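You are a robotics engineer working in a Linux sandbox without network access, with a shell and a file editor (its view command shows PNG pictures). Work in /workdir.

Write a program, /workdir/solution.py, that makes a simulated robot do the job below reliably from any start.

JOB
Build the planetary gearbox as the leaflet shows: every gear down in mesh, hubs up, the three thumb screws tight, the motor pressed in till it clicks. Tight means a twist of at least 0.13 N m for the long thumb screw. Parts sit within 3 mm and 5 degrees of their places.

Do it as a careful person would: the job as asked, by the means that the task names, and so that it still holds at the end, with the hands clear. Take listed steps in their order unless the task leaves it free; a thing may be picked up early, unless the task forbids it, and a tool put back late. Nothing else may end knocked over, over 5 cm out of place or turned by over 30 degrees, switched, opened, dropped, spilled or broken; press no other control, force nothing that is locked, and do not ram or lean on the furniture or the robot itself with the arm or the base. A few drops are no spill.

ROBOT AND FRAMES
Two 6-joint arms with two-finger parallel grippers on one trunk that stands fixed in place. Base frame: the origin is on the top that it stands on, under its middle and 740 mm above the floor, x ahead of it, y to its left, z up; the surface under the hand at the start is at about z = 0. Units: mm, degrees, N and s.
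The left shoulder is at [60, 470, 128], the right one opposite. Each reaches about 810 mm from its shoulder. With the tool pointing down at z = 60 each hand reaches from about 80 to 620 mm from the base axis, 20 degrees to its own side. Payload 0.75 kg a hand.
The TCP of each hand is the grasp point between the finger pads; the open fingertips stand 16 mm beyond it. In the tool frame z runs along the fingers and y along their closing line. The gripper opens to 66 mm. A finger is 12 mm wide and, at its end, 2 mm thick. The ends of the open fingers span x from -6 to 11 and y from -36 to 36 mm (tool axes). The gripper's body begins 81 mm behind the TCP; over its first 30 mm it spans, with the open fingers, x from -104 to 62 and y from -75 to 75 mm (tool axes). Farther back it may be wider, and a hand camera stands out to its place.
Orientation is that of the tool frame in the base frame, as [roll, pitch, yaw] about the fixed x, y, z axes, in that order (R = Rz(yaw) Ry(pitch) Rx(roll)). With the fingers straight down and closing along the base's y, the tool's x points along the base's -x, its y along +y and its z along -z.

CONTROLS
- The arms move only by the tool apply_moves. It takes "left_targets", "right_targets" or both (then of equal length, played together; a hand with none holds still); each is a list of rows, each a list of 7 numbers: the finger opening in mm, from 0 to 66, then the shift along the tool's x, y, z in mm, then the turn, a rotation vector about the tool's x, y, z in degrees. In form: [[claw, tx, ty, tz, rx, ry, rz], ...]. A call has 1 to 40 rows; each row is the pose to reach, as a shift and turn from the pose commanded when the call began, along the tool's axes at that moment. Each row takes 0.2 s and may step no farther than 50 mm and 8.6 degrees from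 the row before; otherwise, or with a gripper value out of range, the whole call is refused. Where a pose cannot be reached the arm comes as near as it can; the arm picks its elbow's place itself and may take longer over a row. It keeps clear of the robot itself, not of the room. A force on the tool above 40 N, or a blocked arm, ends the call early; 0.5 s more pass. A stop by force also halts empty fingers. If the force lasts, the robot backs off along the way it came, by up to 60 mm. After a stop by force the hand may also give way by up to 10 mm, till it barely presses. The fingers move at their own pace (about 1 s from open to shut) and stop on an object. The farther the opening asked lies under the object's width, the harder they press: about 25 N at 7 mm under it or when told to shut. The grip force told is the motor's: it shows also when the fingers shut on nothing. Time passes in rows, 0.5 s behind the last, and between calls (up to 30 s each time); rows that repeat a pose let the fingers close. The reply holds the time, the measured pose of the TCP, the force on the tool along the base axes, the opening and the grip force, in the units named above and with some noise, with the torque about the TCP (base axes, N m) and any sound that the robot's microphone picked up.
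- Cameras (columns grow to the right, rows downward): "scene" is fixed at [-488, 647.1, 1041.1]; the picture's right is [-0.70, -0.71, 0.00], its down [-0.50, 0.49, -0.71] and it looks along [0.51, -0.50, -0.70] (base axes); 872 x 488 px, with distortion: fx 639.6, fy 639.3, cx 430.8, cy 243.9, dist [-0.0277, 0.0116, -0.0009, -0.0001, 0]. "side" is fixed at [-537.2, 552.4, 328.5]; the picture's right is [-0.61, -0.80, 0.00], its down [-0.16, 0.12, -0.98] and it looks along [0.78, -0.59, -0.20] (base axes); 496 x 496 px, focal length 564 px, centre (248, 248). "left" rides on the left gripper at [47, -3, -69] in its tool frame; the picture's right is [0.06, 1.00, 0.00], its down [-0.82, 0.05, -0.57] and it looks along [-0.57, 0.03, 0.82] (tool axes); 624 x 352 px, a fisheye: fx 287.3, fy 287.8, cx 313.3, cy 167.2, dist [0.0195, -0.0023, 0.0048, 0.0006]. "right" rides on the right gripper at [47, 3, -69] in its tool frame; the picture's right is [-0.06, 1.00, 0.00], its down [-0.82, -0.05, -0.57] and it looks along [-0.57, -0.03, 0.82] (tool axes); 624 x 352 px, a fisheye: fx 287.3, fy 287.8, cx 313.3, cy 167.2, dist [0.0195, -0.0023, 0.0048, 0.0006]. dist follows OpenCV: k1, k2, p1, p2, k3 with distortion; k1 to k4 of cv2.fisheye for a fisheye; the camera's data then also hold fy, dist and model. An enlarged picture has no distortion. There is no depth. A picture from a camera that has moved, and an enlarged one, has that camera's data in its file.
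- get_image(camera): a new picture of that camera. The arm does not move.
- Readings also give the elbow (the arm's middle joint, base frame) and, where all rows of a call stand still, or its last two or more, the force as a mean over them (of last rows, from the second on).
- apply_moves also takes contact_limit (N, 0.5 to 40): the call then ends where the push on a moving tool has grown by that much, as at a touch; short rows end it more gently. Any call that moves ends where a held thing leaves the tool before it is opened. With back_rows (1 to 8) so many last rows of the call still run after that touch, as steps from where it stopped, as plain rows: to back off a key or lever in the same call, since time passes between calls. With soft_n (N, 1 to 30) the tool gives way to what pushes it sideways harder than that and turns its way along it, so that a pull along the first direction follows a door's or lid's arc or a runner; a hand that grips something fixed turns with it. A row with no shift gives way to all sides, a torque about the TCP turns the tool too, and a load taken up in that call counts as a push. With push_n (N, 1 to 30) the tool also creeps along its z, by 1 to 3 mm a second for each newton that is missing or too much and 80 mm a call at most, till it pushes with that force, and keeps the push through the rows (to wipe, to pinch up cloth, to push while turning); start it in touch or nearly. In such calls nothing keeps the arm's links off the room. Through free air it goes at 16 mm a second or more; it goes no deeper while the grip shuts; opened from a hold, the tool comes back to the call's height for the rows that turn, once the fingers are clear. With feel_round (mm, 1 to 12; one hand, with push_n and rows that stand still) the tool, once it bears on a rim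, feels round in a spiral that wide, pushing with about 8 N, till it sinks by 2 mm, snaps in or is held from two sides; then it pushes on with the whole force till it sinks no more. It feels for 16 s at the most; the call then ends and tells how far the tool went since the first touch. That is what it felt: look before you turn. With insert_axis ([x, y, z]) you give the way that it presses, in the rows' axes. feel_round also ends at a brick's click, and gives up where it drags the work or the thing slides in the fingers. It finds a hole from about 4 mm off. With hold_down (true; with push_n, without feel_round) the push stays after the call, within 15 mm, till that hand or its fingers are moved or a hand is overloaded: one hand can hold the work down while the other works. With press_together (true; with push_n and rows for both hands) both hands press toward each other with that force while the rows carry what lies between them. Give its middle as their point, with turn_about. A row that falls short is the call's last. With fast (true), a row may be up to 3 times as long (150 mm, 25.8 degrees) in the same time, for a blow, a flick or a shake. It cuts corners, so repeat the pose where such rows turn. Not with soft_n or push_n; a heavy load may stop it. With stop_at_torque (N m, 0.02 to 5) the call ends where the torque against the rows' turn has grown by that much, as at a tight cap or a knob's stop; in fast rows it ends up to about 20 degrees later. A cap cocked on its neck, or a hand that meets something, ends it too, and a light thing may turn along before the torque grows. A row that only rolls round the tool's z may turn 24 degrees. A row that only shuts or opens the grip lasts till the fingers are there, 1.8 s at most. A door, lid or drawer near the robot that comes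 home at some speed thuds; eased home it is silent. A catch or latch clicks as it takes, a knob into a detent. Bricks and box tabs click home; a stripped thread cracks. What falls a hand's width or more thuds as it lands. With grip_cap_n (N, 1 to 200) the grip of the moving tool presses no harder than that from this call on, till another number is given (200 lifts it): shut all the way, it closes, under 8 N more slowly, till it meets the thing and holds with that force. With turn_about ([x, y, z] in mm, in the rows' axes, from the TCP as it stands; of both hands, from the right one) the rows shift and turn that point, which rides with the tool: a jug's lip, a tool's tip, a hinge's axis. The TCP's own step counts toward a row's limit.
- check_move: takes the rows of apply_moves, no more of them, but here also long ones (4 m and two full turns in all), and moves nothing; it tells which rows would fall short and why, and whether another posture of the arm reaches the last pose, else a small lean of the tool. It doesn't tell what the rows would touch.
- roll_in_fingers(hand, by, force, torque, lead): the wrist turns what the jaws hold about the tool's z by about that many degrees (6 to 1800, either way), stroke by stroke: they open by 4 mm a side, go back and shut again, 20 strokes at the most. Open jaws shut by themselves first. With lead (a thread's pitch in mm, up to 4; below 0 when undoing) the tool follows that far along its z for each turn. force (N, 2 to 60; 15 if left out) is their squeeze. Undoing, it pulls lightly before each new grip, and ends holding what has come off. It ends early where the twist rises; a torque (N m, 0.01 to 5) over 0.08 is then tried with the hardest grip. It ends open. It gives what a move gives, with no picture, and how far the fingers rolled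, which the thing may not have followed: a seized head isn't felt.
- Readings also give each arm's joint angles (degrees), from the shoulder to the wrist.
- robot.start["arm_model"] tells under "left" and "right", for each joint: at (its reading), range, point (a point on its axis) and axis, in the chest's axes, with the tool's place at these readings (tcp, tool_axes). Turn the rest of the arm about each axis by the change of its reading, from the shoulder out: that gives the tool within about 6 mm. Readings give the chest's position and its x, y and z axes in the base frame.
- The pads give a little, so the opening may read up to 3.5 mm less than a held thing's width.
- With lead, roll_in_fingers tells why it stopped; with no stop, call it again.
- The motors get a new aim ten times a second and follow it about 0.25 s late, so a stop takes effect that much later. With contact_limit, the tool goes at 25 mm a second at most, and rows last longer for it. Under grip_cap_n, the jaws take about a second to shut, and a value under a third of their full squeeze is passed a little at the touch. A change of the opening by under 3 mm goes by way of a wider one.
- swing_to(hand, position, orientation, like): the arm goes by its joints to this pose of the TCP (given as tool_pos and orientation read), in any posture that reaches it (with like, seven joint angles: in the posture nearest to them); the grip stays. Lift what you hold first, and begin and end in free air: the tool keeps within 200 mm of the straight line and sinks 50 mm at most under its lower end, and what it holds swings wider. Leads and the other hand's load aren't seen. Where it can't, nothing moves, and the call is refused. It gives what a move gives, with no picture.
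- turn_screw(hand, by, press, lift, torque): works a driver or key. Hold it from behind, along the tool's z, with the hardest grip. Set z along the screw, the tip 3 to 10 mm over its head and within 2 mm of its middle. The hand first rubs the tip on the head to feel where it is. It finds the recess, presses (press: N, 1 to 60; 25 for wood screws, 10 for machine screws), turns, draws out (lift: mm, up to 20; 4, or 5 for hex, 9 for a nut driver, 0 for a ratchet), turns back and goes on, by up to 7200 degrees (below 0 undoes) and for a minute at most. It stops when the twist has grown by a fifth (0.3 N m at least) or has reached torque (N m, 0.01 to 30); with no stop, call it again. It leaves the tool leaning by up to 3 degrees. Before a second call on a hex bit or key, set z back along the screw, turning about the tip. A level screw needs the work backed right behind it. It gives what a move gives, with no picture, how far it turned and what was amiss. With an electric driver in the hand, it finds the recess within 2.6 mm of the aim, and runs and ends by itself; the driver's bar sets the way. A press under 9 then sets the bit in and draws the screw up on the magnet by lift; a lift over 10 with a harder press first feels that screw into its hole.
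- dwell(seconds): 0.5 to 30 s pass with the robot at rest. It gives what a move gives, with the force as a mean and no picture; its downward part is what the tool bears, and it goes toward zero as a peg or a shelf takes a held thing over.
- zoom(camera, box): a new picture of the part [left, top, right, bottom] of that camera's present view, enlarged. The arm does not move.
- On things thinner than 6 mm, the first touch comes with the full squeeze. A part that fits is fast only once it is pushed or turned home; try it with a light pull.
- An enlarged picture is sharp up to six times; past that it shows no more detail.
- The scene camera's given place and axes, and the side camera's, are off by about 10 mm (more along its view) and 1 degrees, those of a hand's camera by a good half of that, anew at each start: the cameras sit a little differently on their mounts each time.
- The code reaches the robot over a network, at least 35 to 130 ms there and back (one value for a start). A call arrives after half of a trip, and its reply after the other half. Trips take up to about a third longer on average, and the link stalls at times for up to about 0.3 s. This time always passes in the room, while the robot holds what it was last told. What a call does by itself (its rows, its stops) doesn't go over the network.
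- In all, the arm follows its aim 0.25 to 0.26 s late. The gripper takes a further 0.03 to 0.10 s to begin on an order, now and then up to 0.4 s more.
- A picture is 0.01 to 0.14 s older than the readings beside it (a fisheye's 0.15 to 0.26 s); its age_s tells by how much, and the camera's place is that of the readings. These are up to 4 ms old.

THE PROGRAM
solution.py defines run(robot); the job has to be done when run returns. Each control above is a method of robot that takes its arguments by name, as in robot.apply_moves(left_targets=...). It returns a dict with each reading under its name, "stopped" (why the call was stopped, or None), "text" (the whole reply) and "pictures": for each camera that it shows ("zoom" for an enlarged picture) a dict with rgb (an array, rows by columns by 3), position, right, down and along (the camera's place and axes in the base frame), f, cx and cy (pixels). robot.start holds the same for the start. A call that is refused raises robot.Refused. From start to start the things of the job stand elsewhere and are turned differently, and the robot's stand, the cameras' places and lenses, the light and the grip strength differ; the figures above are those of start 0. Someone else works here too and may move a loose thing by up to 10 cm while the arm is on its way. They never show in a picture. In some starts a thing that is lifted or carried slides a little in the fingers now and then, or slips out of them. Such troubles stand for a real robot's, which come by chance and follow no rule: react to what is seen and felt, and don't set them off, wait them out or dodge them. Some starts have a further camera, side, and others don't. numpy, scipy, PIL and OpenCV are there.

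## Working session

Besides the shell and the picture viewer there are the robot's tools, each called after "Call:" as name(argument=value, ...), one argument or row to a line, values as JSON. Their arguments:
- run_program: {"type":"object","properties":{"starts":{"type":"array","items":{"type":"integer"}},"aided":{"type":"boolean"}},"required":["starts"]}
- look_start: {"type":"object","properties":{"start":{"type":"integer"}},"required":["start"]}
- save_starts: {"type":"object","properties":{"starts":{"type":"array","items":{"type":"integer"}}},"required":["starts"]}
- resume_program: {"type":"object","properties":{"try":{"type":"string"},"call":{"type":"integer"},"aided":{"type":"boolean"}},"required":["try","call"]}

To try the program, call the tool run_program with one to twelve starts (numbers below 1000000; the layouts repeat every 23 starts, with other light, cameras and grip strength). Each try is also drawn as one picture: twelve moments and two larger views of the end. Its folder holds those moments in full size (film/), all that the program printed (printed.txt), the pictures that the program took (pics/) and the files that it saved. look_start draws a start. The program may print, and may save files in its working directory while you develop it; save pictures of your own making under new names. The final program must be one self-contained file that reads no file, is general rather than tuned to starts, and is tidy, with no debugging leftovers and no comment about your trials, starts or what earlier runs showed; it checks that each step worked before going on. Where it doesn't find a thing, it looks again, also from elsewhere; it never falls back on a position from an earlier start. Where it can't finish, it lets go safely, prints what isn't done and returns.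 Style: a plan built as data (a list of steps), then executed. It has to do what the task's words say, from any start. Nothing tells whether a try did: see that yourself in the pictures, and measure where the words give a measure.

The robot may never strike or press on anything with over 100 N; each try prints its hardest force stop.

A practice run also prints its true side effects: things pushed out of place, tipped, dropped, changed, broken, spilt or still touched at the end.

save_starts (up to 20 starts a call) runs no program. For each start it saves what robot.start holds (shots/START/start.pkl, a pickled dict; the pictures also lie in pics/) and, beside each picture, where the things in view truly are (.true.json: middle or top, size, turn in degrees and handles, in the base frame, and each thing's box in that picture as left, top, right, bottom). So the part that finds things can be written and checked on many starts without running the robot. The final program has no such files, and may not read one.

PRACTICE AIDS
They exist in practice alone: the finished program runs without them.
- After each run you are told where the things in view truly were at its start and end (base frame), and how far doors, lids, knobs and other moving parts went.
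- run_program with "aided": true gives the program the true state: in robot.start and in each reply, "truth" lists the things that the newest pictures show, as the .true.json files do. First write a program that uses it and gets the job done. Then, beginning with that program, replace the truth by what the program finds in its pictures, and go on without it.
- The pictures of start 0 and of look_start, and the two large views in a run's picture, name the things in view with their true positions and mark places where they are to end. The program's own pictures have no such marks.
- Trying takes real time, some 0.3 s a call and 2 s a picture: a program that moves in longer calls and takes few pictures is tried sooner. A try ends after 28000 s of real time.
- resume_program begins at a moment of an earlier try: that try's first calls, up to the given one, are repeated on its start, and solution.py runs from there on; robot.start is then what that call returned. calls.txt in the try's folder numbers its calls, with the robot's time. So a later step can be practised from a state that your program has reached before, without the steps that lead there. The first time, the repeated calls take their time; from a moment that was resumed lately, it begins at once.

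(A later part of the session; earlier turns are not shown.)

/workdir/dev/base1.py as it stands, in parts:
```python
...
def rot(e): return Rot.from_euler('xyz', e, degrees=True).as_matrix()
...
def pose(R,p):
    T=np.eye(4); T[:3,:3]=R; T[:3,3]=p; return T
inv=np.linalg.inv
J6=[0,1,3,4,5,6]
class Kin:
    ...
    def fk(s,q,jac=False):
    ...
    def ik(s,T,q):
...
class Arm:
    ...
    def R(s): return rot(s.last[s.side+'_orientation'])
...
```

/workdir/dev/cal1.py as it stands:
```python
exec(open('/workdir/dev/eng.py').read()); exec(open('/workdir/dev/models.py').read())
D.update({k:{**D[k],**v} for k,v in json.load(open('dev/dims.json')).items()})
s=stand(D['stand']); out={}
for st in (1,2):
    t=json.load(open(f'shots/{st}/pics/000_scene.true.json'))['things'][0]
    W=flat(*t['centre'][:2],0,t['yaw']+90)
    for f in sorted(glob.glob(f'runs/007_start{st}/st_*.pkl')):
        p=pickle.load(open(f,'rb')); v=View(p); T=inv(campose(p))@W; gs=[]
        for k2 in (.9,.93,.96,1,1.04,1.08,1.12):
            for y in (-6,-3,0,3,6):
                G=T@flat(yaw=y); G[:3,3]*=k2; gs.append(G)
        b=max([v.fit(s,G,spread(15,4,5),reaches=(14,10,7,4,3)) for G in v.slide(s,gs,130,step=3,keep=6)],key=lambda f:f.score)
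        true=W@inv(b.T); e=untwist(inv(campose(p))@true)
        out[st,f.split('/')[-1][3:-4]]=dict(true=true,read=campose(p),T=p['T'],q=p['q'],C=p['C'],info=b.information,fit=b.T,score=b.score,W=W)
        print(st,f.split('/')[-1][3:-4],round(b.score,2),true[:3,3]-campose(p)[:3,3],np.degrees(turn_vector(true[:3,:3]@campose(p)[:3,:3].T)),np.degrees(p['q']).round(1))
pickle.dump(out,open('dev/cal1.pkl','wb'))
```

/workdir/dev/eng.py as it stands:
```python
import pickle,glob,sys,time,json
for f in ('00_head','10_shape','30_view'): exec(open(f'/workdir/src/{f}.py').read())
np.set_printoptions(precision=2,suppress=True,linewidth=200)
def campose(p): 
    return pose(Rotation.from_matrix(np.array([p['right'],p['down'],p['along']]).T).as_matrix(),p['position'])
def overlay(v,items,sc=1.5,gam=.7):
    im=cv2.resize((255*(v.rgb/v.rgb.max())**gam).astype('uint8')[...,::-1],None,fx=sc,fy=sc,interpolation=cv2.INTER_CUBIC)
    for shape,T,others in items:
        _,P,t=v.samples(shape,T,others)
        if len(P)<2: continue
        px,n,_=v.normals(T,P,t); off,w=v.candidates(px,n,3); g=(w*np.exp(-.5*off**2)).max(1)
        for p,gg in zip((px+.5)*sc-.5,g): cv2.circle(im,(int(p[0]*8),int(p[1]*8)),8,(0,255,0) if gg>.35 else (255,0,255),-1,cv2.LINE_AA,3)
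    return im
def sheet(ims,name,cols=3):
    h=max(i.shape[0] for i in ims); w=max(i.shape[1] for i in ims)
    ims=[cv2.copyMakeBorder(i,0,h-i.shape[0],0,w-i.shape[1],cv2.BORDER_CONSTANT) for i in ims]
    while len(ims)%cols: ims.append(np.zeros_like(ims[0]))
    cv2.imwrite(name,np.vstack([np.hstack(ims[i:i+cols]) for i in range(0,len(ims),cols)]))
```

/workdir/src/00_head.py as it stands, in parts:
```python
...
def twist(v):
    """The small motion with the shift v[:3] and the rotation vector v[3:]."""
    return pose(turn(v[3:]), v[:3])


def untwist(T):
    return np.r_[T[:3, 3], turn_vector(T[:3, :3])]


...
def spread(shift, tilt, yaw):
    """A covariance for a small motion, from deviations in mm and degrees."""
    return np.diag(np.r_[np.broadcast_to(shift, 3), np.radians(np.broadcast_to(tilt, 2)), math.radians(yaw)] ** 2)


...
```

```bash
cd /workdir; python3 - <<'E'
exec(open('dev/base1.py').read())
L=pickle.load(open('runs/008_start5/L_log.pkl','rb'))
for l in L[:24]: print(l['t'],l['C'][:3,3],l['left_tool_pos'],l['left_orientation'],l['left_contact_force'],l['stopped'])
E
grep -v '^[LR] ' runs/008_start3/out.txt | grep -v -E '^(right|chest|left_(width|grip|elbow|joint))' | head -n 50 | cut -c1-200
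```

```text
2.7 [180. 250. 240.] [181.6, 249.1, 235.8] [179.2, -0.3, -179.9] [1.3, -3.1, 1.9] None
4.8 [145.   0. 150.] [145.0, 3.4, 142.6] [179.1, 0.0, -180.0] [-1.1, 6.4, -1.9] None
6.4 [145.   3. 140.] [145.1, 3.2, 133.7] [179.2, 0.0, -180.0] [-1.4, -0.2, 1.9] None
8.3 [145.   3.  90.] [144.8, 3.8, 87.0] [179.5, 0.0, -180.0] [-0.1, -0.5, 3.7] None
11.1 [115.   3. 120.] [114.9, 6.6, 100.2] [178.3, -2.1, 135.5] [1.5, -0.5, -3.5] None
13.8 [145.   3. 120.] [143.7, 7.2, 104.3] [-179.7, -2.0, 90.3] [-0.7, 1.7, -2.1] None
15.8 [145.  33. 160.] [144.1, 31.5, 145.5] [-179.8, -1.5, 90.3] [1.8, -7.8, 0.7] None
18.5 [125. -17. 110.] [124.0, -12.1, 102.3] [-179.1, -0.7, 45.4] [-0.9, 6.4, 0.2] None
24.7 [125.   3. 120.] [124.0, 2.9, 104.0] [178.4, 1.2, -135.3] [1.4, -7.7, -0.8] None
27.4 [115. -47. 120.] [116.7, -43.3, 112.5] [179.1, -0.1, -179.8] [-0.4, 8.4, -1.8] None
29.6 [115.  53. 120.] [114.1, 54.0, 107.2] [178.3, -0.2, 179.8] [0.0, -7.1, 0.1] None
31.7 [105.   3. 120.] [104.3, 6.5, 113.6] [179.0, 19.6, 179.6] [0.0, 8.4, -0.3] None
34.3 [155.   3. 120.] [154.2, 6.5, 113.8] [179.1, -15.1, -179.7] [-2.0, 6.5, -1.5] None
37.9 [145. 133. 170.] [145.1, 133.6, 162.3] [180.0, 13.5, 110.3] [1.1, -5.3, 0.8] None
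40.6 [145.   3. 220.] [146.3, 4.2, 213.0] [179.0, -0.5, 150.0] [-2.0, 8.1, -3.5] None
43.8 [145. -67. 130.] [145.6, -63.9, 122.0] [178.7, 0.4, -150.0] [-1.2, 7.0, -1.0] None
45.5 [ 85.   3. 100.] [90.8, -3.7, 88.4] [179.2, 22.7, -176.3] [-1.0, -12.2, 0.0] None
46.9 [145.  23. 100.] [85.3, -6.5, 77.8] [179.3, 15.7, -178.8] [0.4, -0.2, 0.5] stopped in row 4 (left hand): the force on the tool passed its limit at 46 N (the readings are from after the stop) (hand on the robot's body); the commanded pose is now the measured one
49.1 [145.   0. 130.] [91.2, -7.3, 96.9] [-159.3, 20.6, -133.9] [2.1, 7.7, -2.8] None
50.0 [146.1   -1.65 118.26] [91.2, -7.5, 97.2] [-159.2, 20.5, -133.7] [3.1, 6.5, -3.2] None
51.6 [198.42  -6.41 159.83] [102.4, 18.7, 153.3] [-146.6, -8.7, -124.5] [-1.8, -6.8, 0.1] None
53.0 [281.68  32.18 122.59] [152.5, 101.9, 139.7] [-149.9, -14.8, -113.9] [-0.3, -6.6, 0.0] None
53.8 [277.53   5.49 163.5 ] [152.5, 98.7, 148.5] [-148.9, -18.7, -115.0] [-0.3, -4.8, 1.0] None
54.6 [277.53   5.49 163.5 ] [152.5, 98.7, 148.5] [-148.9, -18.8, -115.0] [-0.4, -5.0, 0.3] None
[ 1.71 -1.54  1.08 -2.6  -0.43 -0.54] [ 0.1  -0.02  0.13 -0.05  0.06 -0.  ]
press 70 [117.9  -0.5  68.9] [-0.16  2.4   2.9 ] [0.15, -1.04, 2.27]
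press 66 [118.1  -0.5  64.8] [-0.06  2.4   2.9 ] [0.35, -1.12, 2.37]
press 62 [118.   -0.5  60.8] [-0.16  2.4   2.9 ] [0.34, -1.37, 2.34]
press 58 [118.   -0.3  57. ] [-0.16  2.4   3.  ] [-0.07, -1.04, 1.93]
press 54 [117.9  -0.5  52.7] [-0.06  2.4   3.  ] [0.14, -1.41, 2.01]
press 50 [117.9  -0.4  48.9] [-0.16  2.4   3.  ] [0.18, -1.16, 2.3]
press 46 [118.   -0.6  46.5] [-0.16  2.4   3.  ] [0.44, -0.15, 7.92]
press 42 [118.   -0.6  46.5] [-0.26  2.39  3.  ] [0.42, 2.59, 15.95]
press 38 [118.   -0.5  46.6] [-0.56  2.39  3.01] [0.1, 5.36, 19.45]
press 34 [118.1  -0.6  46.6] [-0.76  2.38  3.11] [-0.87, 8.41, 24.91]
t: 129.0
left_tool_pos: [117.9, 0.1, 46.2]
left_orientation: [179.8, -2.5, -177.0]
left_contact_force: [-0.7, 1.2, -0.5]
left_torque: [-0.16, -0.04, 0.0]
left joints allow a turn about the tool's z of: [260.0, -90.0]
stopped in row 9 (left hand): the force on the tool changed by as much as was asked; the commanded pose now lies on the row's line, as far along as the tool got
after [117.9   0.3  46.2] [-0.17, 0.52, -0.73]
t: 133.8
left_tool_pos: [117.9, -0.1, 46.1]
left_orientation: [-179.8, -2.4, -176.8]
left_contact_force: [0.2, 1.4, 10.5]
left_mean force: [0.21, 0.83, 11.18]
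left_torque: [0.24, -0.01, -0.03]
left joints allow a turn about the tool's z of: [260.0, -90.0]
after [117.9  -0.1  46.1] [0.12, 1.14, 10.44]
up80 [118.1   0.7 107. ] [178.4, -2.7, -177.1]
down20 [118.7  -1.   98.8] [179.5, -2.6, -177.0]
[ 1.16 -1.87  0.71 -1.87 -0.47 -0.46] [ 0.13  0.8   0.16 -0.01  0.24  0.06]
press 70 [117.2   7.1  68.5] [-0.16  1.8  -2.4 ] [0.34, 1.16, 2.06]
press 66 [117.3   7.2  64.5] [-0.06  1.8  -2.5 ] [0.42, 1.35, 1.95]
press 62 [117.2   7.3  60.2] [-0.16  1.8  -2.5 ] [0.35, 1.47, 1.61]
press 58 [117.3   7.3  55. ] [-0.26  1.81 -2.5 ] [0.43, 1.53, 1.55]
press 54 [116.2   7.5  53.1] [-0.06  1.9  -2.4 ] [0.44, 1.06, 6.73]
press 50 [116.2   7.5  53.1] [-0.06  1.8  -2.4 ] [-0.15, -2.44, 14.4]
press 46 [116.2   7.5  53.1] [ 0.04  1.8  -2.5 ] [-0.73, -5.94, 18.77]
press 42 [116.1   7.5  53.1] [ 0.34  1.79 -2.6 ] [-0.87, -8.03, 22.84]
t: 272.1
left_tool_pos: [198.4, 300.5, 216.2]
left_orientation: [179.7, -0.5, -179.8]
left_contact_force: [0.3, 0.1, -0.5]
left_torque: [-0.03, 0.0, 0.01]
stopped in row 8 (right hand): the force on the tool changed by as much as was asked; the commanded pose now lies on the row's line, as far along as the tool got
after [115.7   6.7  52.8] [0.15, 1.36, 0.07]
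t: 276.8
left_tool_pos: [198.4, 300.5, 216.3]
left_orientation: [179.7, -0.5, -179.8]
left_contact_force: [-0.6, 0.4, 0.4]
left_mean force: [-0.03, 0.11, 0.01]
```

```bash
cd /workdir; grep '^L ' runs/008_start3/out.txt; for s in 3 4 6; do grep '^\[' runs/008_start$s/out.txt; done
```

```text
L 0 0 [ 6.67 -5.45 -1.44 -0.53  2.37  2.71]
L 0 1 [ 1.67 -2.05 -0.04 -0.63  0.68  1.  ]
L 0 2 [-0.03 -0.25  0.36  0.   -0.1   0.3 ]
L 0 3 [ 6.17  1.35  0.76 -0.53  2.27  2.71]
L 1 0 [ -1.97   0.12 -10.64   1.31   0.48  -0.05]
L 1 1 [ 4.53  0.82 -4.44  0.5   0.2   0.45]
L 1 2 [3.93 0.52 0.06 0.   0.1  0.25]
L 1 3 [ 0.03 -0.28  0.26 -0.   -0.1  -0.15]
L 2 0 [-3.58  0.44 -0.48  0.1   1.1   0.  ]
L 2 1 [-0.48  0.34 -0.18  0.1  -0.2   0.  ]
L 2 2 [ 1.02 -0.66 -2.08  0.1   0.3   0.5 ]
L 2 3 [ 0.42 -0.46 -1.58  0.2   0.3   0.3 ]
L 3 0 [-0.09  0.13  2.62  0.1   0.    0.05]
L 3 1 [ 0.91 -0.37 -2.08  0.   -0.2   0.05]
L 3 2 [-0.09  0.23 -1.38 -0.    0.1   0.05]
L 3 3 [-0.39  0.73  0.12 -0.    0.1  -0.15]
L 4 0 [-0.3   1.69 -2.66  0.3   0.1  -0.11]
L 4 1 [-0.7   0.69 -0.06  0.2  -0.   -0.11]
L 4 2 [-0.2  -1.51  0.34 -0.3  -0.1  -0.11]
L 4 3 [ 0.3  -0.41  0.34 -0.2   0.    0.09]
L 5 0 [ 0.01 -0.55  1.74 -0.1   0.    0.29]
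L 5 1 [-0.09 -0.05  0.64 -0.1   0.1   0.19]
L 5 2 [-0.29 -0.65 -0.06 -0.2   0.    0.09]
L 5 3 [-0.39 -0.55 -0.16 -0.2   0.   -0.21]
L 6 0 [-0.14  1.92 -2.41  0.5  -0.   -0.14]
L 6 1 [ 0.96 -0.78  0.49 -0.1   0.   -0.04]
L 6 2 [ 0.96 -1.68  2.99 -0.6  -0.1   0.06]
L 6 3 [-1.74 -0.88  1.89 -0.3   0.    0.06]
L 7 0 [-0.52  1.47 -2.11  0.4   0.11 -0.1 ]
L 7 1 [-0.02  0.37 -1.61  0.2  -0.1  -0.1 ]
L 7 2 [ 0.08  0.07 -0.11 -0.1  -0.2  -0.1 ]
L 8 0 [ 0.35  0.25  0.89  0.   -0.1  -0.28]
L 8 1 [ 0.35  0.15  1.29  0.   -0.1   0.02]
L 8 2 [ 0.25  0.05  1.49  0.   -0.1   0.22]
L 8 3 [ 0.25 -0.05  1.69  0.01 -0.2   0.22]
L 9 0 [-1.13 -1.64  2.69 -0.3  -0.1   0.31]
L 9 1 [-0.43 -0.74  1.39 -0.2   0.1   0.31]
L 9 2 [-0.33 -0.44  0.89 -0.2   0.3  -0.29]
L 9 3 [-0.63 -0.14  0.29 -0.2   0.2   0.31]
L 10 0 [ 0.01  1.82 -6.75  0.81  0.28  0.34]
L 10 1 [ 0.41  0.62 -2.05  0.5   0.08  0.04]
L 10 2 [0.41 0.42 0.65 0.   0.   0.04]
L 10 3 [-0.99 -0.18  0.85 -0.1  -0.1  -0.06]
L 11 0 [-0.82 -1.16  3.15 -0.2  -0.09 -0.25]
L 11 1 [ 0.38  0.04  0.55 -0.1  -0.1  -0.25]
L 11 2 [ 1.48 -0.76  1.75 -0.3  -0.09 -0.15]
L 11 3 [ 0.48  0.64 -0.15 -0.    0.   -0.15]
L 12 0 [-0.52  1.27  3.14  0.    0.2  -0.54]
L 12 1 [-1.12  0.37  1.14  0.2   0.1   0.16]
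L 12 2 [-0.92 -0.73  0.84 -0.1   0.1   0.06]
L 12 3 [-0.12 -1.03  0.64 -0.3   0.    0.06]
L 13 0 [-0.16  0.36  0.54  0.1  -0.1   0.06]
L 13 1 [-0.16  0.26 -0.56  0.2  -0.1   0.06]
L 13 2 [ 1.24 -0.34 -1.66 -0.2  -0.   -0.04]
L 13 3 [ 0.74 -1.74 -0.46 -0.3  -0.1   0.06]
[ 1.71 -1.54  1.08 -2.6  -0.43 -0.54] [ 0.1  -0.02  0.13 -0.05  0.06 -0.  ]
[ 1.16 -1.87  0.71 -1.87 -0.47 -0.46] [ 0.13  0.8   0.16 -0.01  0.24  0.06]
[ 0.02 -0.45 -0.25 -0.02  0.2   0.07] [ 0.12  0.14 -0.27 -0.01 -0.23 -0.05]
[ 0.04 -1.05 -0.65 -0.01  0.22 -0.01] [ 0.16  0.71  0.12 -0.09 -0.   -0.01]
[-0.02 -1.17 -0.49  0.    0.02  0.03] [ 0.14  0.85  0.24 -0.07  0.04 -0.09]
[ 0.1  -1.13 -0.03 -0.08 -0.17  0.15] [0.12 0.74 0.29 0.   0.04 0.11]
```

```bash
cd /workdir; cat > dev/an4.py <<'E'
exec(open('dev/base1.py').read())
import sys
st=int(sys.argv[1]); side=sys.argv[2]
start=pickle.load(open(f'shots/{st}/start.pkl','rb')); k=Kin(start,side)
L=pickle.load(open(f'runs/008_start{st}/{side[0].upper()}_log.pkl','rb'))
pq=pc=None
for l in L:
    T=pose(rot(l[side+'_orientation']),l[side+'_tool_pos']); qr=np.radians(l[side+'_joint angles'])[J6]
    q=np.degrees(k.ik(T,qr)); qc=np.degrees(k.ik(l['C'],qr))
    if l['tag']=='fine': print(' | '.join('%5.2f %5.2f %5.2f'%(qc[i]-pc[i],q[i]-pq[i],qc[i]-q[i]) for i in range(6)))
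    pq,pc=q,qc
E
echo "dc dq lead"; python3 dev/an4.py 4 left | head -n 48
```

```text
dc dq lead
 0.29  0.37  0.07 | -0.75 -0.83 -1.86 |  4.20  4.21 -0.11 | -0.18 -0.33 -0.06 | -5.70 -5.60 -0.36 |  2.09  2.54  0.04
-0.40 -0.02 -0.31 | -0.18 -0.30 -1.75 |  0.07  0.29 -0.33 |  0.36  0.02  0.28 |  0.40 -0.09  0.13 | -0.40 -0.02 -0.33
-0.11 -0.20 -0.22 |  2.08  0.74 -0.40 | -0.77 -0.15 -0.95 |  0.10  0.23  0.15 |  0.00 -0.14  0.27 | -0.00 -0.25 -0.08
 0.42  0.03  0.16 | -2.06 -0.52 -1.94 | -0.04 -0.24 -0.75 | -0.38 -0.19 -0.03 | -0.00  0.12  0.15 |  0.29  0.18  0.03
-0.45 -0.14 -0.14 |  1.82  0.52 -0.58 |  0.84 -0.07  0.12 |  0.29  0.10  0.13 | -0.19  0.08 -0.04 | -2.85 -2.67 -0.04
 0.43  0.11  0.19 | -1.70 -0.18 -2.09 | -0.00  0.18 -0.06 | -0.24 -0.08 -0.03 |  0.00 -0.12  0.08 |  0.00 -0.17  0.13
-0.05  0.01  0.13 | -0.14 -0.31 -1.92 |  0.15  0.26 -0.17 |  0.02  0.00 -0.01 | -0.07  0.05 -0.05 |  0.17  0.01  0.29
-0.00 -0.00  0.13 |  1.57  0.04 -0.39 | -0.03  0.13 -0.34 |  0.00  0.02 -0.03 | -0.00 -0.27  0.22 |  0.21  0.49  0.01
 0.20  0.30  0.03 | -0.21  0.03 -0.64 | -0.10 -0.08 -0.35 |  0.02 -0.04  0.04 |  0.01  0.25 -0.02 |  0.92  0.81  0.12
-0.35 -0.22 -0.10 | -0.00  0.05 -0.68 | -0.14 -0.04 -0.45 |  0.16  0.30 -0.11 |  0.03  0.05 -0.04 | -0.02  0.01  0.10
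 0.25 -0.03  0.18 | -1.33 -0.40 -1.61 | -0.16  0.11 -0.72 | -0.14 -0.24 -0.01 |  0.19 -0.06  0.21 |  0.00  0.03  0.07
 0.06  0.00  0.23 |  1.37  0.03 -0.27 |  0.00 -0.05 -0.67 | -0.02  0.02 -0.05 | -0.21 -0.08  0.08 |  0.01  0.10 -0.02
-0.37 -0.09 -0.04 |  0.45  0.23 -0.05 |  0.18  0.09 -0.58 |  0.01  0.04 -0.08 | -0.35 -0.52  0.25 | -0.16 -0.11 -0.08
 0.34  0.17  0.13 |  0.17  0.29 -0.18 | -0.01 -0.09 -0.50 | -0.00 -0.26  0.18 | -0.15  0.05  0.05 | -0.10 -0.07 -0.11
-0.28 -0.03 -0.12 | -1.59 -0.01 -1.75 |  0.01  0.02 -0.50 | -0.07  0.10  0.01 |  0.06  0.01  0.09 | -0.06 -0.06 -0.12
-0.08 -0.07 -0.13 | -0.04 -0.00 -1.79 |  0.08 -0.03 -0.38 |  0.06 -0.00  0.07 |  0.07  0.04  0.13 |  0.03  0.03 -0.12
 0.39  0.16  0.11 |  1.75  0.29 -0.30 | -0.47  0.00 -0.87 | -0.00  0.02  0.05 |  0.28  0.13  0.27 | -0.29 -0.24 -0.16
-0.29 -0.00 -0.18 | -1.59 -0.17 -1.72 | -0.28 -0.27 -0.88 |  0.00  0.06 -0.01 |  0.13  0.15  0.25 |  0.04 -0.02 -0.10
-0.04 -0.01 -0.21 |  1.50  0.05 -0.28 | -0.04 -0.01 -0.91 |  0.02 -0.02  0.03 | -0.01  0.05  0.18 |  0.00 -0.00 -0.10
-0.04 -0.14 -0.11 | -1.47  0.03 -1.78 | -0.05 -0.09 -0.88 | -0.02 -0.02  0.03 |  0.02  0.16  0.05 | -0.00 -0.14  0.04
 0.26  0.06  0.09 | -0.04 -0.13 -1.69 |  1.13  0.55 -0.30 |  0.00 -0.24  0.27 | -0.63 -0.78  0.20 | -1.02 -0.58 -0.40
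-0.26 -0.14 -0.02 |  1.46  0.17 -0.40 |  0.09  0.13 -0.34 | -0.00  0.28 -0.01 | -0.09 -0.14  0.25 | -0.27 -0.61 -0.06
 0.24 -0.00  0.22 | -1.43 -0.04 -1.79 | -0.08  0.03 -0.45 |  0.04 -0.02  0.05 | -0.03  0.11  0.11 |  0.30  0.00  0.24
 0.10  0.10  0.21 | -0.11 -0.25 -1.64 | -0.47  0.10 -1.02 | -0.02 -0.03  0.05 |  0.01 -0.16  0.29 |  0.19  0.11  0.32
-0.52 -0.24 -0.07 |  0.15 -0.02 -1.47 | -0.23 -0.20 -1.05 | -0.01  0.08 -0.03 |  0.39  0.34  0.34 |  0.94  0.94  0.33
 0.04  0.02 -0.05 |  1.13  0.09 -0.42 | -0.11 -0.44 -0.72 |  0.04 -0.07  0.08 |  0.16  0.65 -0.14 | -0.08  0.14  0.11
-0.05 -0.01 -0.08 | -1.33 -0.01 -1.75 |  0.19 -0.03 -0.50 | -0.06 -0.00  0.02 |  0.00  0.04 -0.18 | -0.34 -0.01 -0.21
-0.03  0.03 -0.14 | -0.05 -0.04 -1.76 |  0.23 -0.01 -0.26 | -0.00 -0.24  0.25 | -0.35 -0.30 -0.22 |  0.00  0.08 -0.30
 0.50  0.16  0.21 |  1.83  0.35 -0.28 |  0.03 -0.01 -0.20 |  0.00  0.10  0.15 | -0.37 -0.32 -0.29 |  1.13  0.63  0.20
-0.05  0.13  0.03 |  0.09  0.08 -0.27 |  0.09  0.07 -0.18 |  0.13 -0.08  0.36 | -0.08 -0.26 -0.10 |  0.25  0.65 -0.20
-0.25 -0.13 -0.09 |  0.04  0.12 -0.35 |  0.04 -0.01 -0.13 |  0.00  0.29  0.08 |  0.23  0.04  0.09 | -0.22 -0.30 -0.12
 0.03 -0.02 -0.05 | -1.51 -0.04 -1.82 |  0.04  0.09 -0.18 |  0.04  0.00  0.12 |  0.13  0.46 -0.24 |  0.00 -0.02 -0.10
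 0.17 -0.01  0.13 |  1.52  0.02 -0.32 | -0.88 -0.13 -0.92 |  0.00  0.02  0.10 | -0.10 -0.50  0.16 |  1.01  0.89  0.02
 0.03  0.00  0.16 | -0.23  0.03 -0.59 | -0.08 -0.08 -0.93 |  0.02 -0.00  0.12 |  0.01  0.04  0.12 |  0.09  0.01  0.11
 0.04  0.13  0.06 | -1.25  0.04 -1.88 | -0.03 -0.56 -0.39 | -0.00 -0.02  0.14 |  0.18  0.62 -0.31 |  0.00  0.13 -0.03
-0.24 -0.03 -0.15 |  0.00 -0.23 -1.65 |  0.75  0.76 -0.41 | -0.02  0.01  0.11 |  0.02 -0.02 -0.27 | -0.01 -0.03 -0.01
-0.20 -0.33 -0.02 |  0.29  0.02 -1.37 |  0.59  0.16  0.02 |  0.01  0.08  0.05 | -0.96 -1.08 -0.15 | -1.60 -1.45 -0.16
 0.26  0.06  0.18 |  0.05  0.03 -1.35 |  0.25  0.28 -0.00 |  0.17  0.24 -0.03 |  0.03  0.04 -0.16 |  0.03 -0.20  0.08
 0.06  0.05  0.19 | -0.03 -0.08 -1.30 |  0.06  0.23 -0.18 | -0.00 -0.02 -0.01 |  0.03 -0.06 -0.07 |  0.07  0.15 -0.01
 0.03  0.08  0.13 |  0.06  0.06 -1.30 | -0.52 -0.22 -0.48 | -0.29 -0.20 -0.09 |  0.00  0.12 -0.19 | -0.00  0.14 -0.15
 0.07  0.12  0.08 | -0.90 -0.22 -1.92 | -2.19 -1.82 -0.90 | -0.09 -0.14 -0.06 |  3.03  2.63  0.30 | -2.20 -2.24 -0.09
-0.21 -0.01 -0.12 | -0.35 -0.32 -1.95 | -0.28 -0.38 -0.81 |  0.01 -0.03 -0.02 |  0.34  0.38  0.26 | -0.07 -0.01 -0.16
-0.05 -0.04 -0.13 | -0.13 -0.25 -1.83 |  0.11 -0.17 -0.53 |  0.00 -0.03  0.00 |  0.08  0.11  0.23 |  0.00 -0.03 -0.13
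 0.01  0.04 -0.16 |  0.59 -0.04 -1.20 |  0.54  0.28 -0.27 |  0.05 -0.02  0.07 | -0.05 -0.14  0.32 |  0.03  0.04 -0.15
-0.12 -0.18 -0.10 | -0.09 -0.05 -1.24 |  0.64  0.49 -0.11 |  0.00  0.10 -0.03 | -0.63 -0.42  0.11 | -0.00 -0.20  0.05
 0.26  0.01  0.15 | -0.00 -0.03 -1.21 |  0.08  0.36 -0.39 | -0.00 -0.02 -0.00 | -0.06 -0.23  0.28 | -0.07  0.02 -0.04
 0.05  0.00  0.20 |  0.06  0.02 -1.17 | -0.46 -0.17 -0.68 | -0.02  0.03 -0.05 |  0.09  0.46 -0.09 | -0.00  0.10 -0.14
 0.04  0.10  0.14 |  0.08  0.01 -1.10 | -0.05 -0.27 -0.46 | -0.00 -0.05 -0.00 |  0.01  0.04 -0.12 |  0.02  0.11 -0.22
```

```bash
cd /workdir; python3 - <<'E'
exec(open('dev/base1.py').read())
for s in 'LR':
  L=pickle.load(open(f'runs/008_start3/{s}_log.pkl','rb')); n='left' if s=='L' else 'right'
  for l in L[15:20]: print(l['t'],l['C'][:3,3],l[n+'_tool_pos'],l[n+'_orientation'],l[n+'_contact_force'],l['stopped'],{k:v for k,v in l.items() if not k.startswith(('left_','right_','chest')) and k not in('C','t','tag','stopped','truth','goal')})
E
grep -v '^[LR] ' runs/008_start4/out.txt | grep -E '^(press|after|up80|down20)' | cut -c1-200 | tail -n 14
sed -i 's#007_start#008_start#; s#for st in (1,2)#for st in (3,4,5,6)#' dev/cal1.py; python3 dev/cal1.py > /tmp/c.txt; grep '^4' /tmp/c.txt
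```

```text
42.2 [145. -66. 130.] [145.7, -62.9, 121.2] [178.8, 0.3, -149.9] [-0.5, 4.6, -0.1] None {"left joints allow a turn about the tool's z of": [280.0, -60.0]}
43.8 [ 85.   4. 100.] [89.4, -1.3, 87.3] [178.6, 22.4, -177.4] [-1.4, -7.8, -0.9] None {'left hand out of reach, approached as far as the arm can': "row 5 (row 5: the arm would meet the robot's body; short by 10.0 mm and 4.0 degrees)", "left joints allow a turn about the tool's z of": [60.0, -50.0]}
47.5 [145.  24. 100.] [148.8, 22.6, 94.1] [-177.6, -21.1, 112.0] [-1.1, 6.2, -0.4] None {"left joints allow a turn about the tool's z of": [180.0, -160.0]}
50.3 [145.   0. 130.] [152.3, -2.6, 113.4] [178.5, -2.9, -177.1] [1.7, -8.4, -0.9] None {"left joints allow a turn about the tool's z of": [250.0, -90.0]}
51.3 [143.45   2.13 114.53] [150.6, -0.1, 98.8] [-179.6, -2.4, -175.5] [2.8, -8.3, 0.0] None {"left joints allow a turn about the tool's z of": [250.0, -90.0]}
188.8 [145.   4. 220.] [145.3, 3.0, 214.0] [-179.0, -0.6, -150.0] [-0.9, -8.7, -3.5] None {"right joints allow a turn about the tool's z of": [120.0, -220.0]}
191.9 [145.  74. 130.] [145.3, 72.4, 121.5] [-178.7, 0.5, 150.1] [-1.2, -11.2, -2.3] None {"right joints allow a turn about the tool's z of": [60.0, -280.0]}
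193.5 [ 85.   4. 100.] [88.6, 8.4, 87.3] [-178.3, 23.3, 178.2] [-0.8, 8.6, -0.7] None {'right hand out of reach, approached as far as the arm can': "row 5 (row 5: the arm would meet the robot's body; short by 7.0 mm and 3.0 degrees)", "right joints allow a turn about the tool's z of": [50.0, 0.0]}
197.2 [145. -16. 100.] [147.3, -15.6, 93.0] [178.5, -21.2, -111.9] [-2.1, -8.7, -0.3] None {"right joints allow a turn about the tool's z of": [160.0, -180.0]}
200.1 [145.   0. 130.] [150.5, 2.5, 114.1] [-178.7, -2.2, 177.8] [1.8, 9.6, 1.0] None {"right joints allow a turn about the tool's z of": [90.0, -250.0]}
down20 [128.   -1.5 105.5] [179.1, 0.0, -179.8]
press 70 [126.3  -2.8  66. ] [-0.3  0.2  0.3] [0.17, 1.09, 2.14]
press 66 [126.7  -2.6  61.6] [-0.4  0.2  0.3] [0.02, 0.73, 2.03]
press 62 [127.3  -2.3  57.6] [-0.4  0.2  0.2] [0.09, 0.86, 1.96]
press 58 [127.2  -1.8  53.9] [-0.4  0.2  0.2] [0.27, 0.26, 1.94]
press 54 [127.5  -1.9  50.1] [-0.4  0.2  0.2] [-0.13, 0.89, 2.29]
press 50 [127.4  -1.7  48.4] [-0.3  0.2  0.2] [-0.16, 0.59, 9.83]
press 46 [127.4  -1.7  48.4] [-0.1  0.1  0.2] [-0.35, -2.42, 15.56]
press 42 [127.7  -0.3  48.3] [0.3 0.1 0.2] [-1.02, -5.48, 17.58]
press 38 [127.7  -0.   48.3] [0.6 0.1 0.1] [-1.25, -6.44, 23.1]
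after [128.1  -4.3  48.5] [-0.26, -2.19, -0.5]
after [128.2  -1.4  48.5] [-0.15, -0.76, 12.41]
up80 [128.1  -3.9 108.6] [-177.6, -0.4, -179.9]
down20 [128.2  -0.8 100.1] [-179.0, -0.2, -179.9]
4 L00 0.63 [6.95 3.18 7.21] [1.49 3.04 3.42] [77.9 25.6 71.4  0.2 83.4 77.7]
4 L01 0.59 [7.29 3.15 7.15] [1.52 2.93 3.84] [78.  27.4 78.3  0.2 74.8 77.7]
4 L02 0.53 [5.15 1.7  7.32] [2.19 2.86 3.7 ] [81.4 26.7 76.7  0.  79.  36.9]
4 L03 0.54 [2.11 3.07 6.64] [2.22 2.54 3.62] [ 78.1  26.7  74.7  -0.1  80.1 -11.8]
4 L04 0.64 [1.56 2.88 6.7 ] [2.14 2.62 3.47] [ 77.3  20.6  77.5  -0.1  83.6 -12.6]
4 L05 0.56 [1.23 5.57 5.16] [2.47 2.01 3.5 ] [ 80.7  29.8  70.7  -0.2  80.7 -54. ]
4 L06 0.58 [8.   5.39 5.58] [1.3  2.46 3.59] [ 80.6  27.1  75.2   0.   79.7 125.1]
4 L07 0.51 [8.32 3.72 6.83] [1.71 3.09 3.31] [82.1 36.6 57.6  0.2 86.9 82.1]
4 L08 0.36 [6.99 2.84 7.09] [1.58 2.82 3.84] [80.6 17.1 90.2  0.2 74.5 80.6]
4 L09 0.58 [5.55 4.07 4.59] [1.2  2.39 4.19] [ 91.   24.6  79.8 -20.1  77.6  95.3]
4 L10 0.61 [9.42 2.8  8.63] [1.62 3.24 2.98] [70.9 29.9 70.1 14.1 85.9 69.5]
4 L11 0.59 [0.82 3.23 7.51] [1.79 3.53 3.68] [ 74.2  -7.8 112.9  -1.2  61.5   4.5]
4 L12 0.59 [5.18 1.7  7.23] [1.89 3.11 2.78] [77.8 25.6 57.  -0.2 98.2 47.7]
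4 L13 0.48 [8.18 5.48 5.49] [1.34 2.81 2.9 ] [ 79.5  44.2  42.2  -0.1  95.  109.2]
4 L14 0.52 [6.05 4.14 3.9 ] [1.24 2.   4.54] [ 95.5  27.8  81.6 -25.3  76.3 102.4]
4 L15 0.47 [3.84 0.06 7.19] [2.3  1.69 3.48] [ 76.6  38.5  60.4   2.1 102.2   6.6]
4 Lf00 0.61 [7.15 3.35 7.04] [1.47 3.   3.71] [78.  26.6 76.8  0.  76.3 79.8]
4 Lf03 0.59 [7.3  3.08 7.17] [1.49 3.01 3.75] [78.  26.9 77.3  0.  75.7 78.1]
4 Lf06 0.63 [7.21 3.22 7.19] [1.48 3.01 3.76] [77.8 26.8 77.1 -0.2 75.9 77.8]
4 Lf09 0.6 [7.28 3.12 6.84] [1.53 2.97 3.8 ] [77.9 27.2 77.6  0.1 75.  78.5]
4 Lf12 0.6 [7.24 3.14 7.2 ] [1.47 3.03 3.7 ] [77.9 26.9 76.1  0.  76.9 76.9]
4 Lp00 0.2 [8.13 3.35 6.82] [1.65 2.84 4.  ] [81.8 27.8 81.5  0.  71.2 81.8]
4 Lp03 0.19 [8.75 3.47 7.05] [1.66 2.94 4.03] [81.8 28.6 82.6  0.  69.2 81.8]
4 Lp06 0.18 [8.56 3.66 6.88] [1.64 2.94 4.06] [81.8 28.5 83.3  0.  68.2 81.9]
4 R00 0.6 [1.32 3.24 2.24] [ 0.91  2.66 -3.2 ] [77.8 25.6 71.5  0.1 83.3 77.7]
4 R01 0.54 [1.61 4.09 2.2 ] [ 0.8   2.61 -3.6 ] [77.9 27.7 77.9  0.1 74.8 77.8]
4 R02 0.48 [-2.28  4.08  1.3 ] [ 0.66  2.3  -3.45] [81.4 26.6 76.4  0.1 79.3 36.6]
4 R03 0.52 [-6.41  1.23 -0.71] [ 1.12  1.61 -3.55] [ 78.3  26.6  74.9  -0.1  79.9 -11.5]
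4 R04 0.57 [-6.53  1.14 -1.13] [ 1.2   1.71 -3.33] [ 77.5  20.5  77.9  -0.1  83.2 -12.2]
4 R05 0.49 [-5.77 -2.93 -1.38] [ 1.52  1.83 -3.29] [ 80.7  30.1  70.4  -0.1  80.7 -53.9]
4 R06 0.53 [4.07 0.49 2.26] [ 1.12  2.92 -3.46] [ 80.5  27.1  75.2   0.1  79.7 124.9]
4 R07 0.49 [2.48 3.43 2.49] [ 0.66  2.88 -3.16] [82.2 36.8 57.2  0.1 87.  82.6]
4 R08 0.39 [1.05 3.65 1.73] [ 0.83  2.64 -3.59] [80.9 17.  90.4  0.1 74.3 81.1]
4 R09 0.55 [0.89 2.91 1.  ] [ 0.98  2.88 -3.4 ] [ 91.1  24.8  79.4 -20.   77.9  95.4]
4 R10 0.57 [2.35 3.74 2.72] [ 0.62  2.48 -3.26] [71.  29.8 70.2 13.9 85.8 69.6]
4 R11 0.54 [-6.73  3.34  0.29] [ 1.22  2.34 -3.63] [ 74.3  -7.8 112.7  -1.2  61.6   4.9]
4 R12 0.55 [-1.07  3.43  1.07] [ 0.7   2.38 -2.6 ] [78.1 25.9 56.6 -0.3 98.7 47.7]
4 R13 0.45 [4.38 0.92 2.9 ] [ 1.03  3.03 -2.75] [ 79.3  44.   42.2   0.   95.  109.1]
4 R14 0.51 [1.02 2.94 0.9 ] [ 0.89  2.93 -3.57] [ 95.4  28.3  81.  -25.1  76.6 102.5]
4 R15 0.47 [-4.31  2.03 -0.8 ] [ 0.79  1.16 -3.09] [ 76.6  38.1  60.9   2.3 101.8   6.7]
4 Rf00 0.57 [1.57 3.86 2.34] [ 0.82  2.66 -3.48] [77.6 26.6 76.   0.3 77.4 77. ]
4 Rf03 0.56 [1.59 3.57 2.37] [ 0.82  2.68 -3.46] [78.2 26.5 75.9  0.  77.4 79. ]
4 Rf06 0.56 [1.53 3.64 2.35] [ 0.8   2.65 -3.54] [77.7 27.2 77.2  0.  75.5 77.8]
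4 Rf09 0.57 [1.39 3.58 2.35] [ 0.85  2.67 -3.43] [77.9 26.4 75.5  0.5 77.6 78.7]
4 Rf12 0.54 [1.68 3.86 2.46] [ 0.85  2.68 -3.54] [78.2 26.9 77.8 -0.1 74.8 78.6]
4 Rp00 0.19 [1.72 4.16 2.73] [ 0.79  2.61 -3.76] [81.9 27.4 82.3  0.2 70.6 81.4]
4 Rp03 0.18 [1.75 4.2  2.39] [ 0.77  2.58 -3.84] [81.8 28.4 83.1  0.2 68.9 81.4]
4 Rp06 0.19 [1.94 4.1  2.63] [ 0.72  2.63 -3.87] [81.7 28.7 83.7  0.2 67.7 81.5]
```

```bash
cd /workdir; cat > dev/cal2.py <<'E'
exec(open('/workdir/dev/eng.py').read())
import importlib.util
sp=importlib.util.spec_from_file_location('b','dev/base1.py'); b=importlib.util.module_from_spec(sp); sp.loader.exec_module(b)
from scipy.optimize import least_squares
out=pickle.load(open('dev/cal1.pkl','rb'))
mode=sys.argv[1]
def levers(k,q):
    T,J=k.fk(q,True); c=T[:3,3]-T[:3,2]*110
    Jc=J[:3]+np.cross(J[3:].T,c-T[:3,3]).T
    return -Jc[2]/400
for st in (3,4,5,6):
  start=pickle.load(open(f'shots/{st}/start.pkl','rb'))
  for side,L in (('left','L'),('right','R')):
    k=b.Kin(start,side); rows=[(n,o) for (s,n),o in out.items() if s==st and n[0]==L and o['score']>.44 and n[1]!='p']
    if len(rows)<8: continue
    qs=[k.ik(o['T'],o['q']) for n,o in rows]; c=start['pictures'][side]
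    M=inv(pose(b.rot(start[side+'_orientation']),start[side+'_tool_pos']))@campose(c)
    qs=[k.ik(o['read']@inv(M),o['q']) for n,o in rows]; lv=[levers(k,q) for q in qs]
    def res(x,raw=False):
        r=[];R=[]
        for (n,o),q,l in zip(rows,qs,lv):
            cam=twist(np.r_[x[18:21],np.radians(x[21:24])])@k.fk(q+np.radians(x[:6]+x[6:12]*l))@M@twist(np.r_[x[12:15],np.radians(x[15:18])])
            e=untwist(inv(o['fit'])@inv(cam)@o['W']); C=inv(o['info'])+spread(.15,.04,.15)
            r.append(np.linalg.cholesky(inv(C)).T@e); R.append(np.r_[e[:3],np.degrees(e[3:])])
        if raw: return np.array(R)
        sag=1.5 if 's' in mode else 1e-3
        return np.r_[np.concatenate(r),x[:6]/2,x[6:12]/sag,x[12:15]/4,x[15:18]/.7,x[18:21]/(3 if 'b' in mode else .4),x[21:24]/np.array([.5,.5,.3] if 'b' in mode else [.01,.01,.3])]
    f=least_squares(res,np.zeros(24)); x=f.x; sd=np.sqrt(np.diag(inv(f.jac.T@f.jac)))
    print(st,L,len(rows),'chi',round(2*f.cost/len(rows)/6,2),'rms',res(x,True).std(0),'\n   off',x[:6],'sag',x[7:11],'mount',x[12:18],'base',x[18:] if 'b' in mode else '')
    if 'v' in mode and st==4:
        for (n,o),r in zip(rows,res(x,True)): print(n,r)
print('sd',sd)
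E
python3 dev/cal2.py x; python3 dev/cal2.py s;  python3 dev/cal2.py sb | grep chi
```

```text
3 L 20 chi 1.05 rms [0.23 0.19 0.19 0.07 0.1  0.06] 
   off [-1.54 -0.27 -0.41  2.29  2.39 -4.94] sag [0. 0. 0. 0.] mount [-0.53  0.07 -1.07 -0.21  0.45  1.07] base 
3 R 20 chi 2.37 rms [0.28 0.23 0.32 0.09 0.12 0.07] 
   off [-0.84  0.45 -0.11 -0.17  2.33 -1.34] sag [-0.  0.  0. -0.] mount [ 2.78  4.51  8.41  0.11 -0.25 -0.46] base 
4 L 20 chi 2.14 rms [0.24 0.22 0.3  0.09 0.13 0.06] 
   off [-1.32  0.3  -0.05  2.41  1.94  2.13] sag [ 0. -0.  0. -0.] mount [-0.06  5.42 -4.4   0.45  0.05 -0.28] base 
4 R 20 chi 0.54 rms [0.12 0.14 0.15 0.05 0.07 0.05] 
   off [-0.54 -0.28  0.1   2.64 -0.68  1.76] sag [0. 0. 0. 0.] mount [ 2.28  1.05  2.13  0.26 -0.55 -0.19] base 
5 L 13 chi 3.64 rms [0.5  0.13 0.4  0.11 0.21 0.15] 
   off [ 0.69  0.25 -0.33  0.4  -1.9   1.02] sag [-0. -0.  0. -0.] mount [-7.41  6.7   8.86  0.23  0.36  0.33] base 
5 R 17 chi 1.07 rms [0.31 0.17 0.19 0.03 0.11 0.06] 
   off [ 0.03  0.26 -0.09 -1.05  0.98 -1.26] sag [-0.  0.  0.  0.] mount [-4.23  6.98  4.08 -0.18 -0.16 -0.17] base 
6 L 21 chi 1.67 rms [0.26 0.22 0.3  0.12 0.11 0.06] 
   off [ 1.87  0.2   0.2  -4.28 -1.57 -1.57] sag [-0. -0.  0. -0.] mount [-2.44  1.89  1.05 -0.02 -0.16  0.2 ] base 
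6 R 20 chi 0.87 rms [0.16 0.14 0.16 0.04 0.06 0.03] 
   off [ 0.69  0.12  0.05 -2.65  0.13  0.02] sag [-0.  0. -0.  0.] mount [ 5.74 -0.39  1.19  0.14 -0.02 -0.19] base 
sd [0.05 0.05 0.07 0.03 0.06 0.66 0.   0.   0.   0.   0.   0.   0.55 0.16 0.18 0.03 0.38 0.54 0.39 0.22 0.32 0.01 0.01 0.08]
3 L 20 chi 0.98 rms [0.22 0.19 0.18 0.06 0.08 0.06] 
   off [-1.55 -0.54 -0.7   2.28  2.43 -4.91] sag [0.15 0.47 1.31 0.19] mount [-0.51 -0.38 -0.37 -0.21  0.45  1.07] base 
3 R 20 chi 2.22 rms [0.28 0.24 0.31 0.09 0.1  0.08] 
   off [-0.84  0.13 -0.1  -0.19  2.45 -1.31] sag [0.15 0.04 2.12 0.88] mount [ 2.73  3.77  9.52  0.11 -0.24 -0.44] base 
4 L 20 chi 1.83 rms [0.24 0.23 0.29 0.1  0.13 0.06] 
   off [-1.33 -0.33  0.79  2.35  2.06  2.22] sag [ 0.28 -0.88  2.35  0.93] mount [ 0.02  4.9  -3.47  0.48  0.03 -0.32] base 
4 R 20 chi 0.47 rms [0.11 0.13 0.15 0.05 0.07 0.05] 
   off [-0.55 -0.61 -0.16  2.63 -0.65  1.78] sag [0.19 0.44 0.89 0.51] mount [ 2.29  0.68  2.68  0.26 -0.55 -0.19] base 
5 L 13 chi 3.57 rms [0.5  0.09 0.39 0.11 0.21 0.16] 
   off [ 0.7   0.43  0.2   0.38 -1.84  1.01] sag [-0.17 -0.81  0.49 -0.03] mount [-7.41  6.47  9.14  0.23  0.34  0.32] base 
5 R 17 chi 0.94 rms [0.29 0.17 0.17 0.03 0.09 0.05] 
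   off [ 0.05  0.38 -0.51 -1.05  1.11 -1.27] sag [-0.07  0.36  1.27  0.59] mount [-4.29  6.37  4.91 -0.2  -0.15 -0.16] base 
6 L 21 chi 1.62 rms [0.26 0.23 0.28 0.11 0.11 0.06] 
   off [ 1.88  0.48  0.36 -4.28 -1.54 -1.58] sag [-0.16 -0.37 -0.05  0.23] mount [-2.4   1.87  1.05 -0.03 -0.18  0.19] base 
6 R 20 chi 0.75 rms [0.15 0.14 0.16 0.04 0.07 0.03] 
   off [ 0.7   0.54 -0.22 -2.62  0.14 -0.03] sag [-0.2   0.08 -0.78  0.66] mount [ 5.75 -0.43  1.1   0.12 -0.03 -0.2 ] base 
sd [0.05 0.16 0.27 0.03 0.07 0.66 1.5  0.08 0.36 0.5  0.61 1.5  0.55 0.26 0.34 0.03 0.38 0.54 0.39 0.29 0.37 0.01 0.01 0.09]
3 L 20 chi 0.81 rms [0.2  0.17 0.19 0.05 0.08 0.06] 
3 R 20 chi 0.94 rms [0.19 0.21 0.19 0.06 0.09 0.06] 
4 L 20 chi 0.52 rms [0.09 0.1  0.18 0.06 0.1  0.05] 
4 R 20 chi 0.38 rms [0.11 0.12 0.14 0.04 0.07 0.05] 
5 L 13 chi 2.98 rms [0.48 0.08 0.36 0.1  0.17 0.14] 
5 R 17 chi 0.8 rms [0.27 0.17 0.17 0.04 0.09 0.05] 
6 L 21 chi 1.07 rms [0.24 0.21 0.29 0.09 0.1  0.06] 
6 R 20 chi 0.45 rms [0.13 0.14 0.16 0.04 0.05 0.03] 
```

```bash
cd /workdir; python3 - <<'E'
import cv2,numpy as np
ims=[]
for f in ('runs/008_start4/fingerR66.png','runs/008_start4/fingerR30.png','runs/008_start4/fingerR15.png','runs/008_start6/fingerL66.png','runs/008_start6/fingerL48.png','runs/008_start6/fingerL0.png'):
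    im=cv2.imread(f); ims.append((255*(im/200).clip(0,1)**.5).astype('uint8'))
cv2.imwrite('view/m1.png',np.vstack([np.hstack(ims[:3]),np.hstack(ims[3:])]))
E
```

```text
(no output)
```

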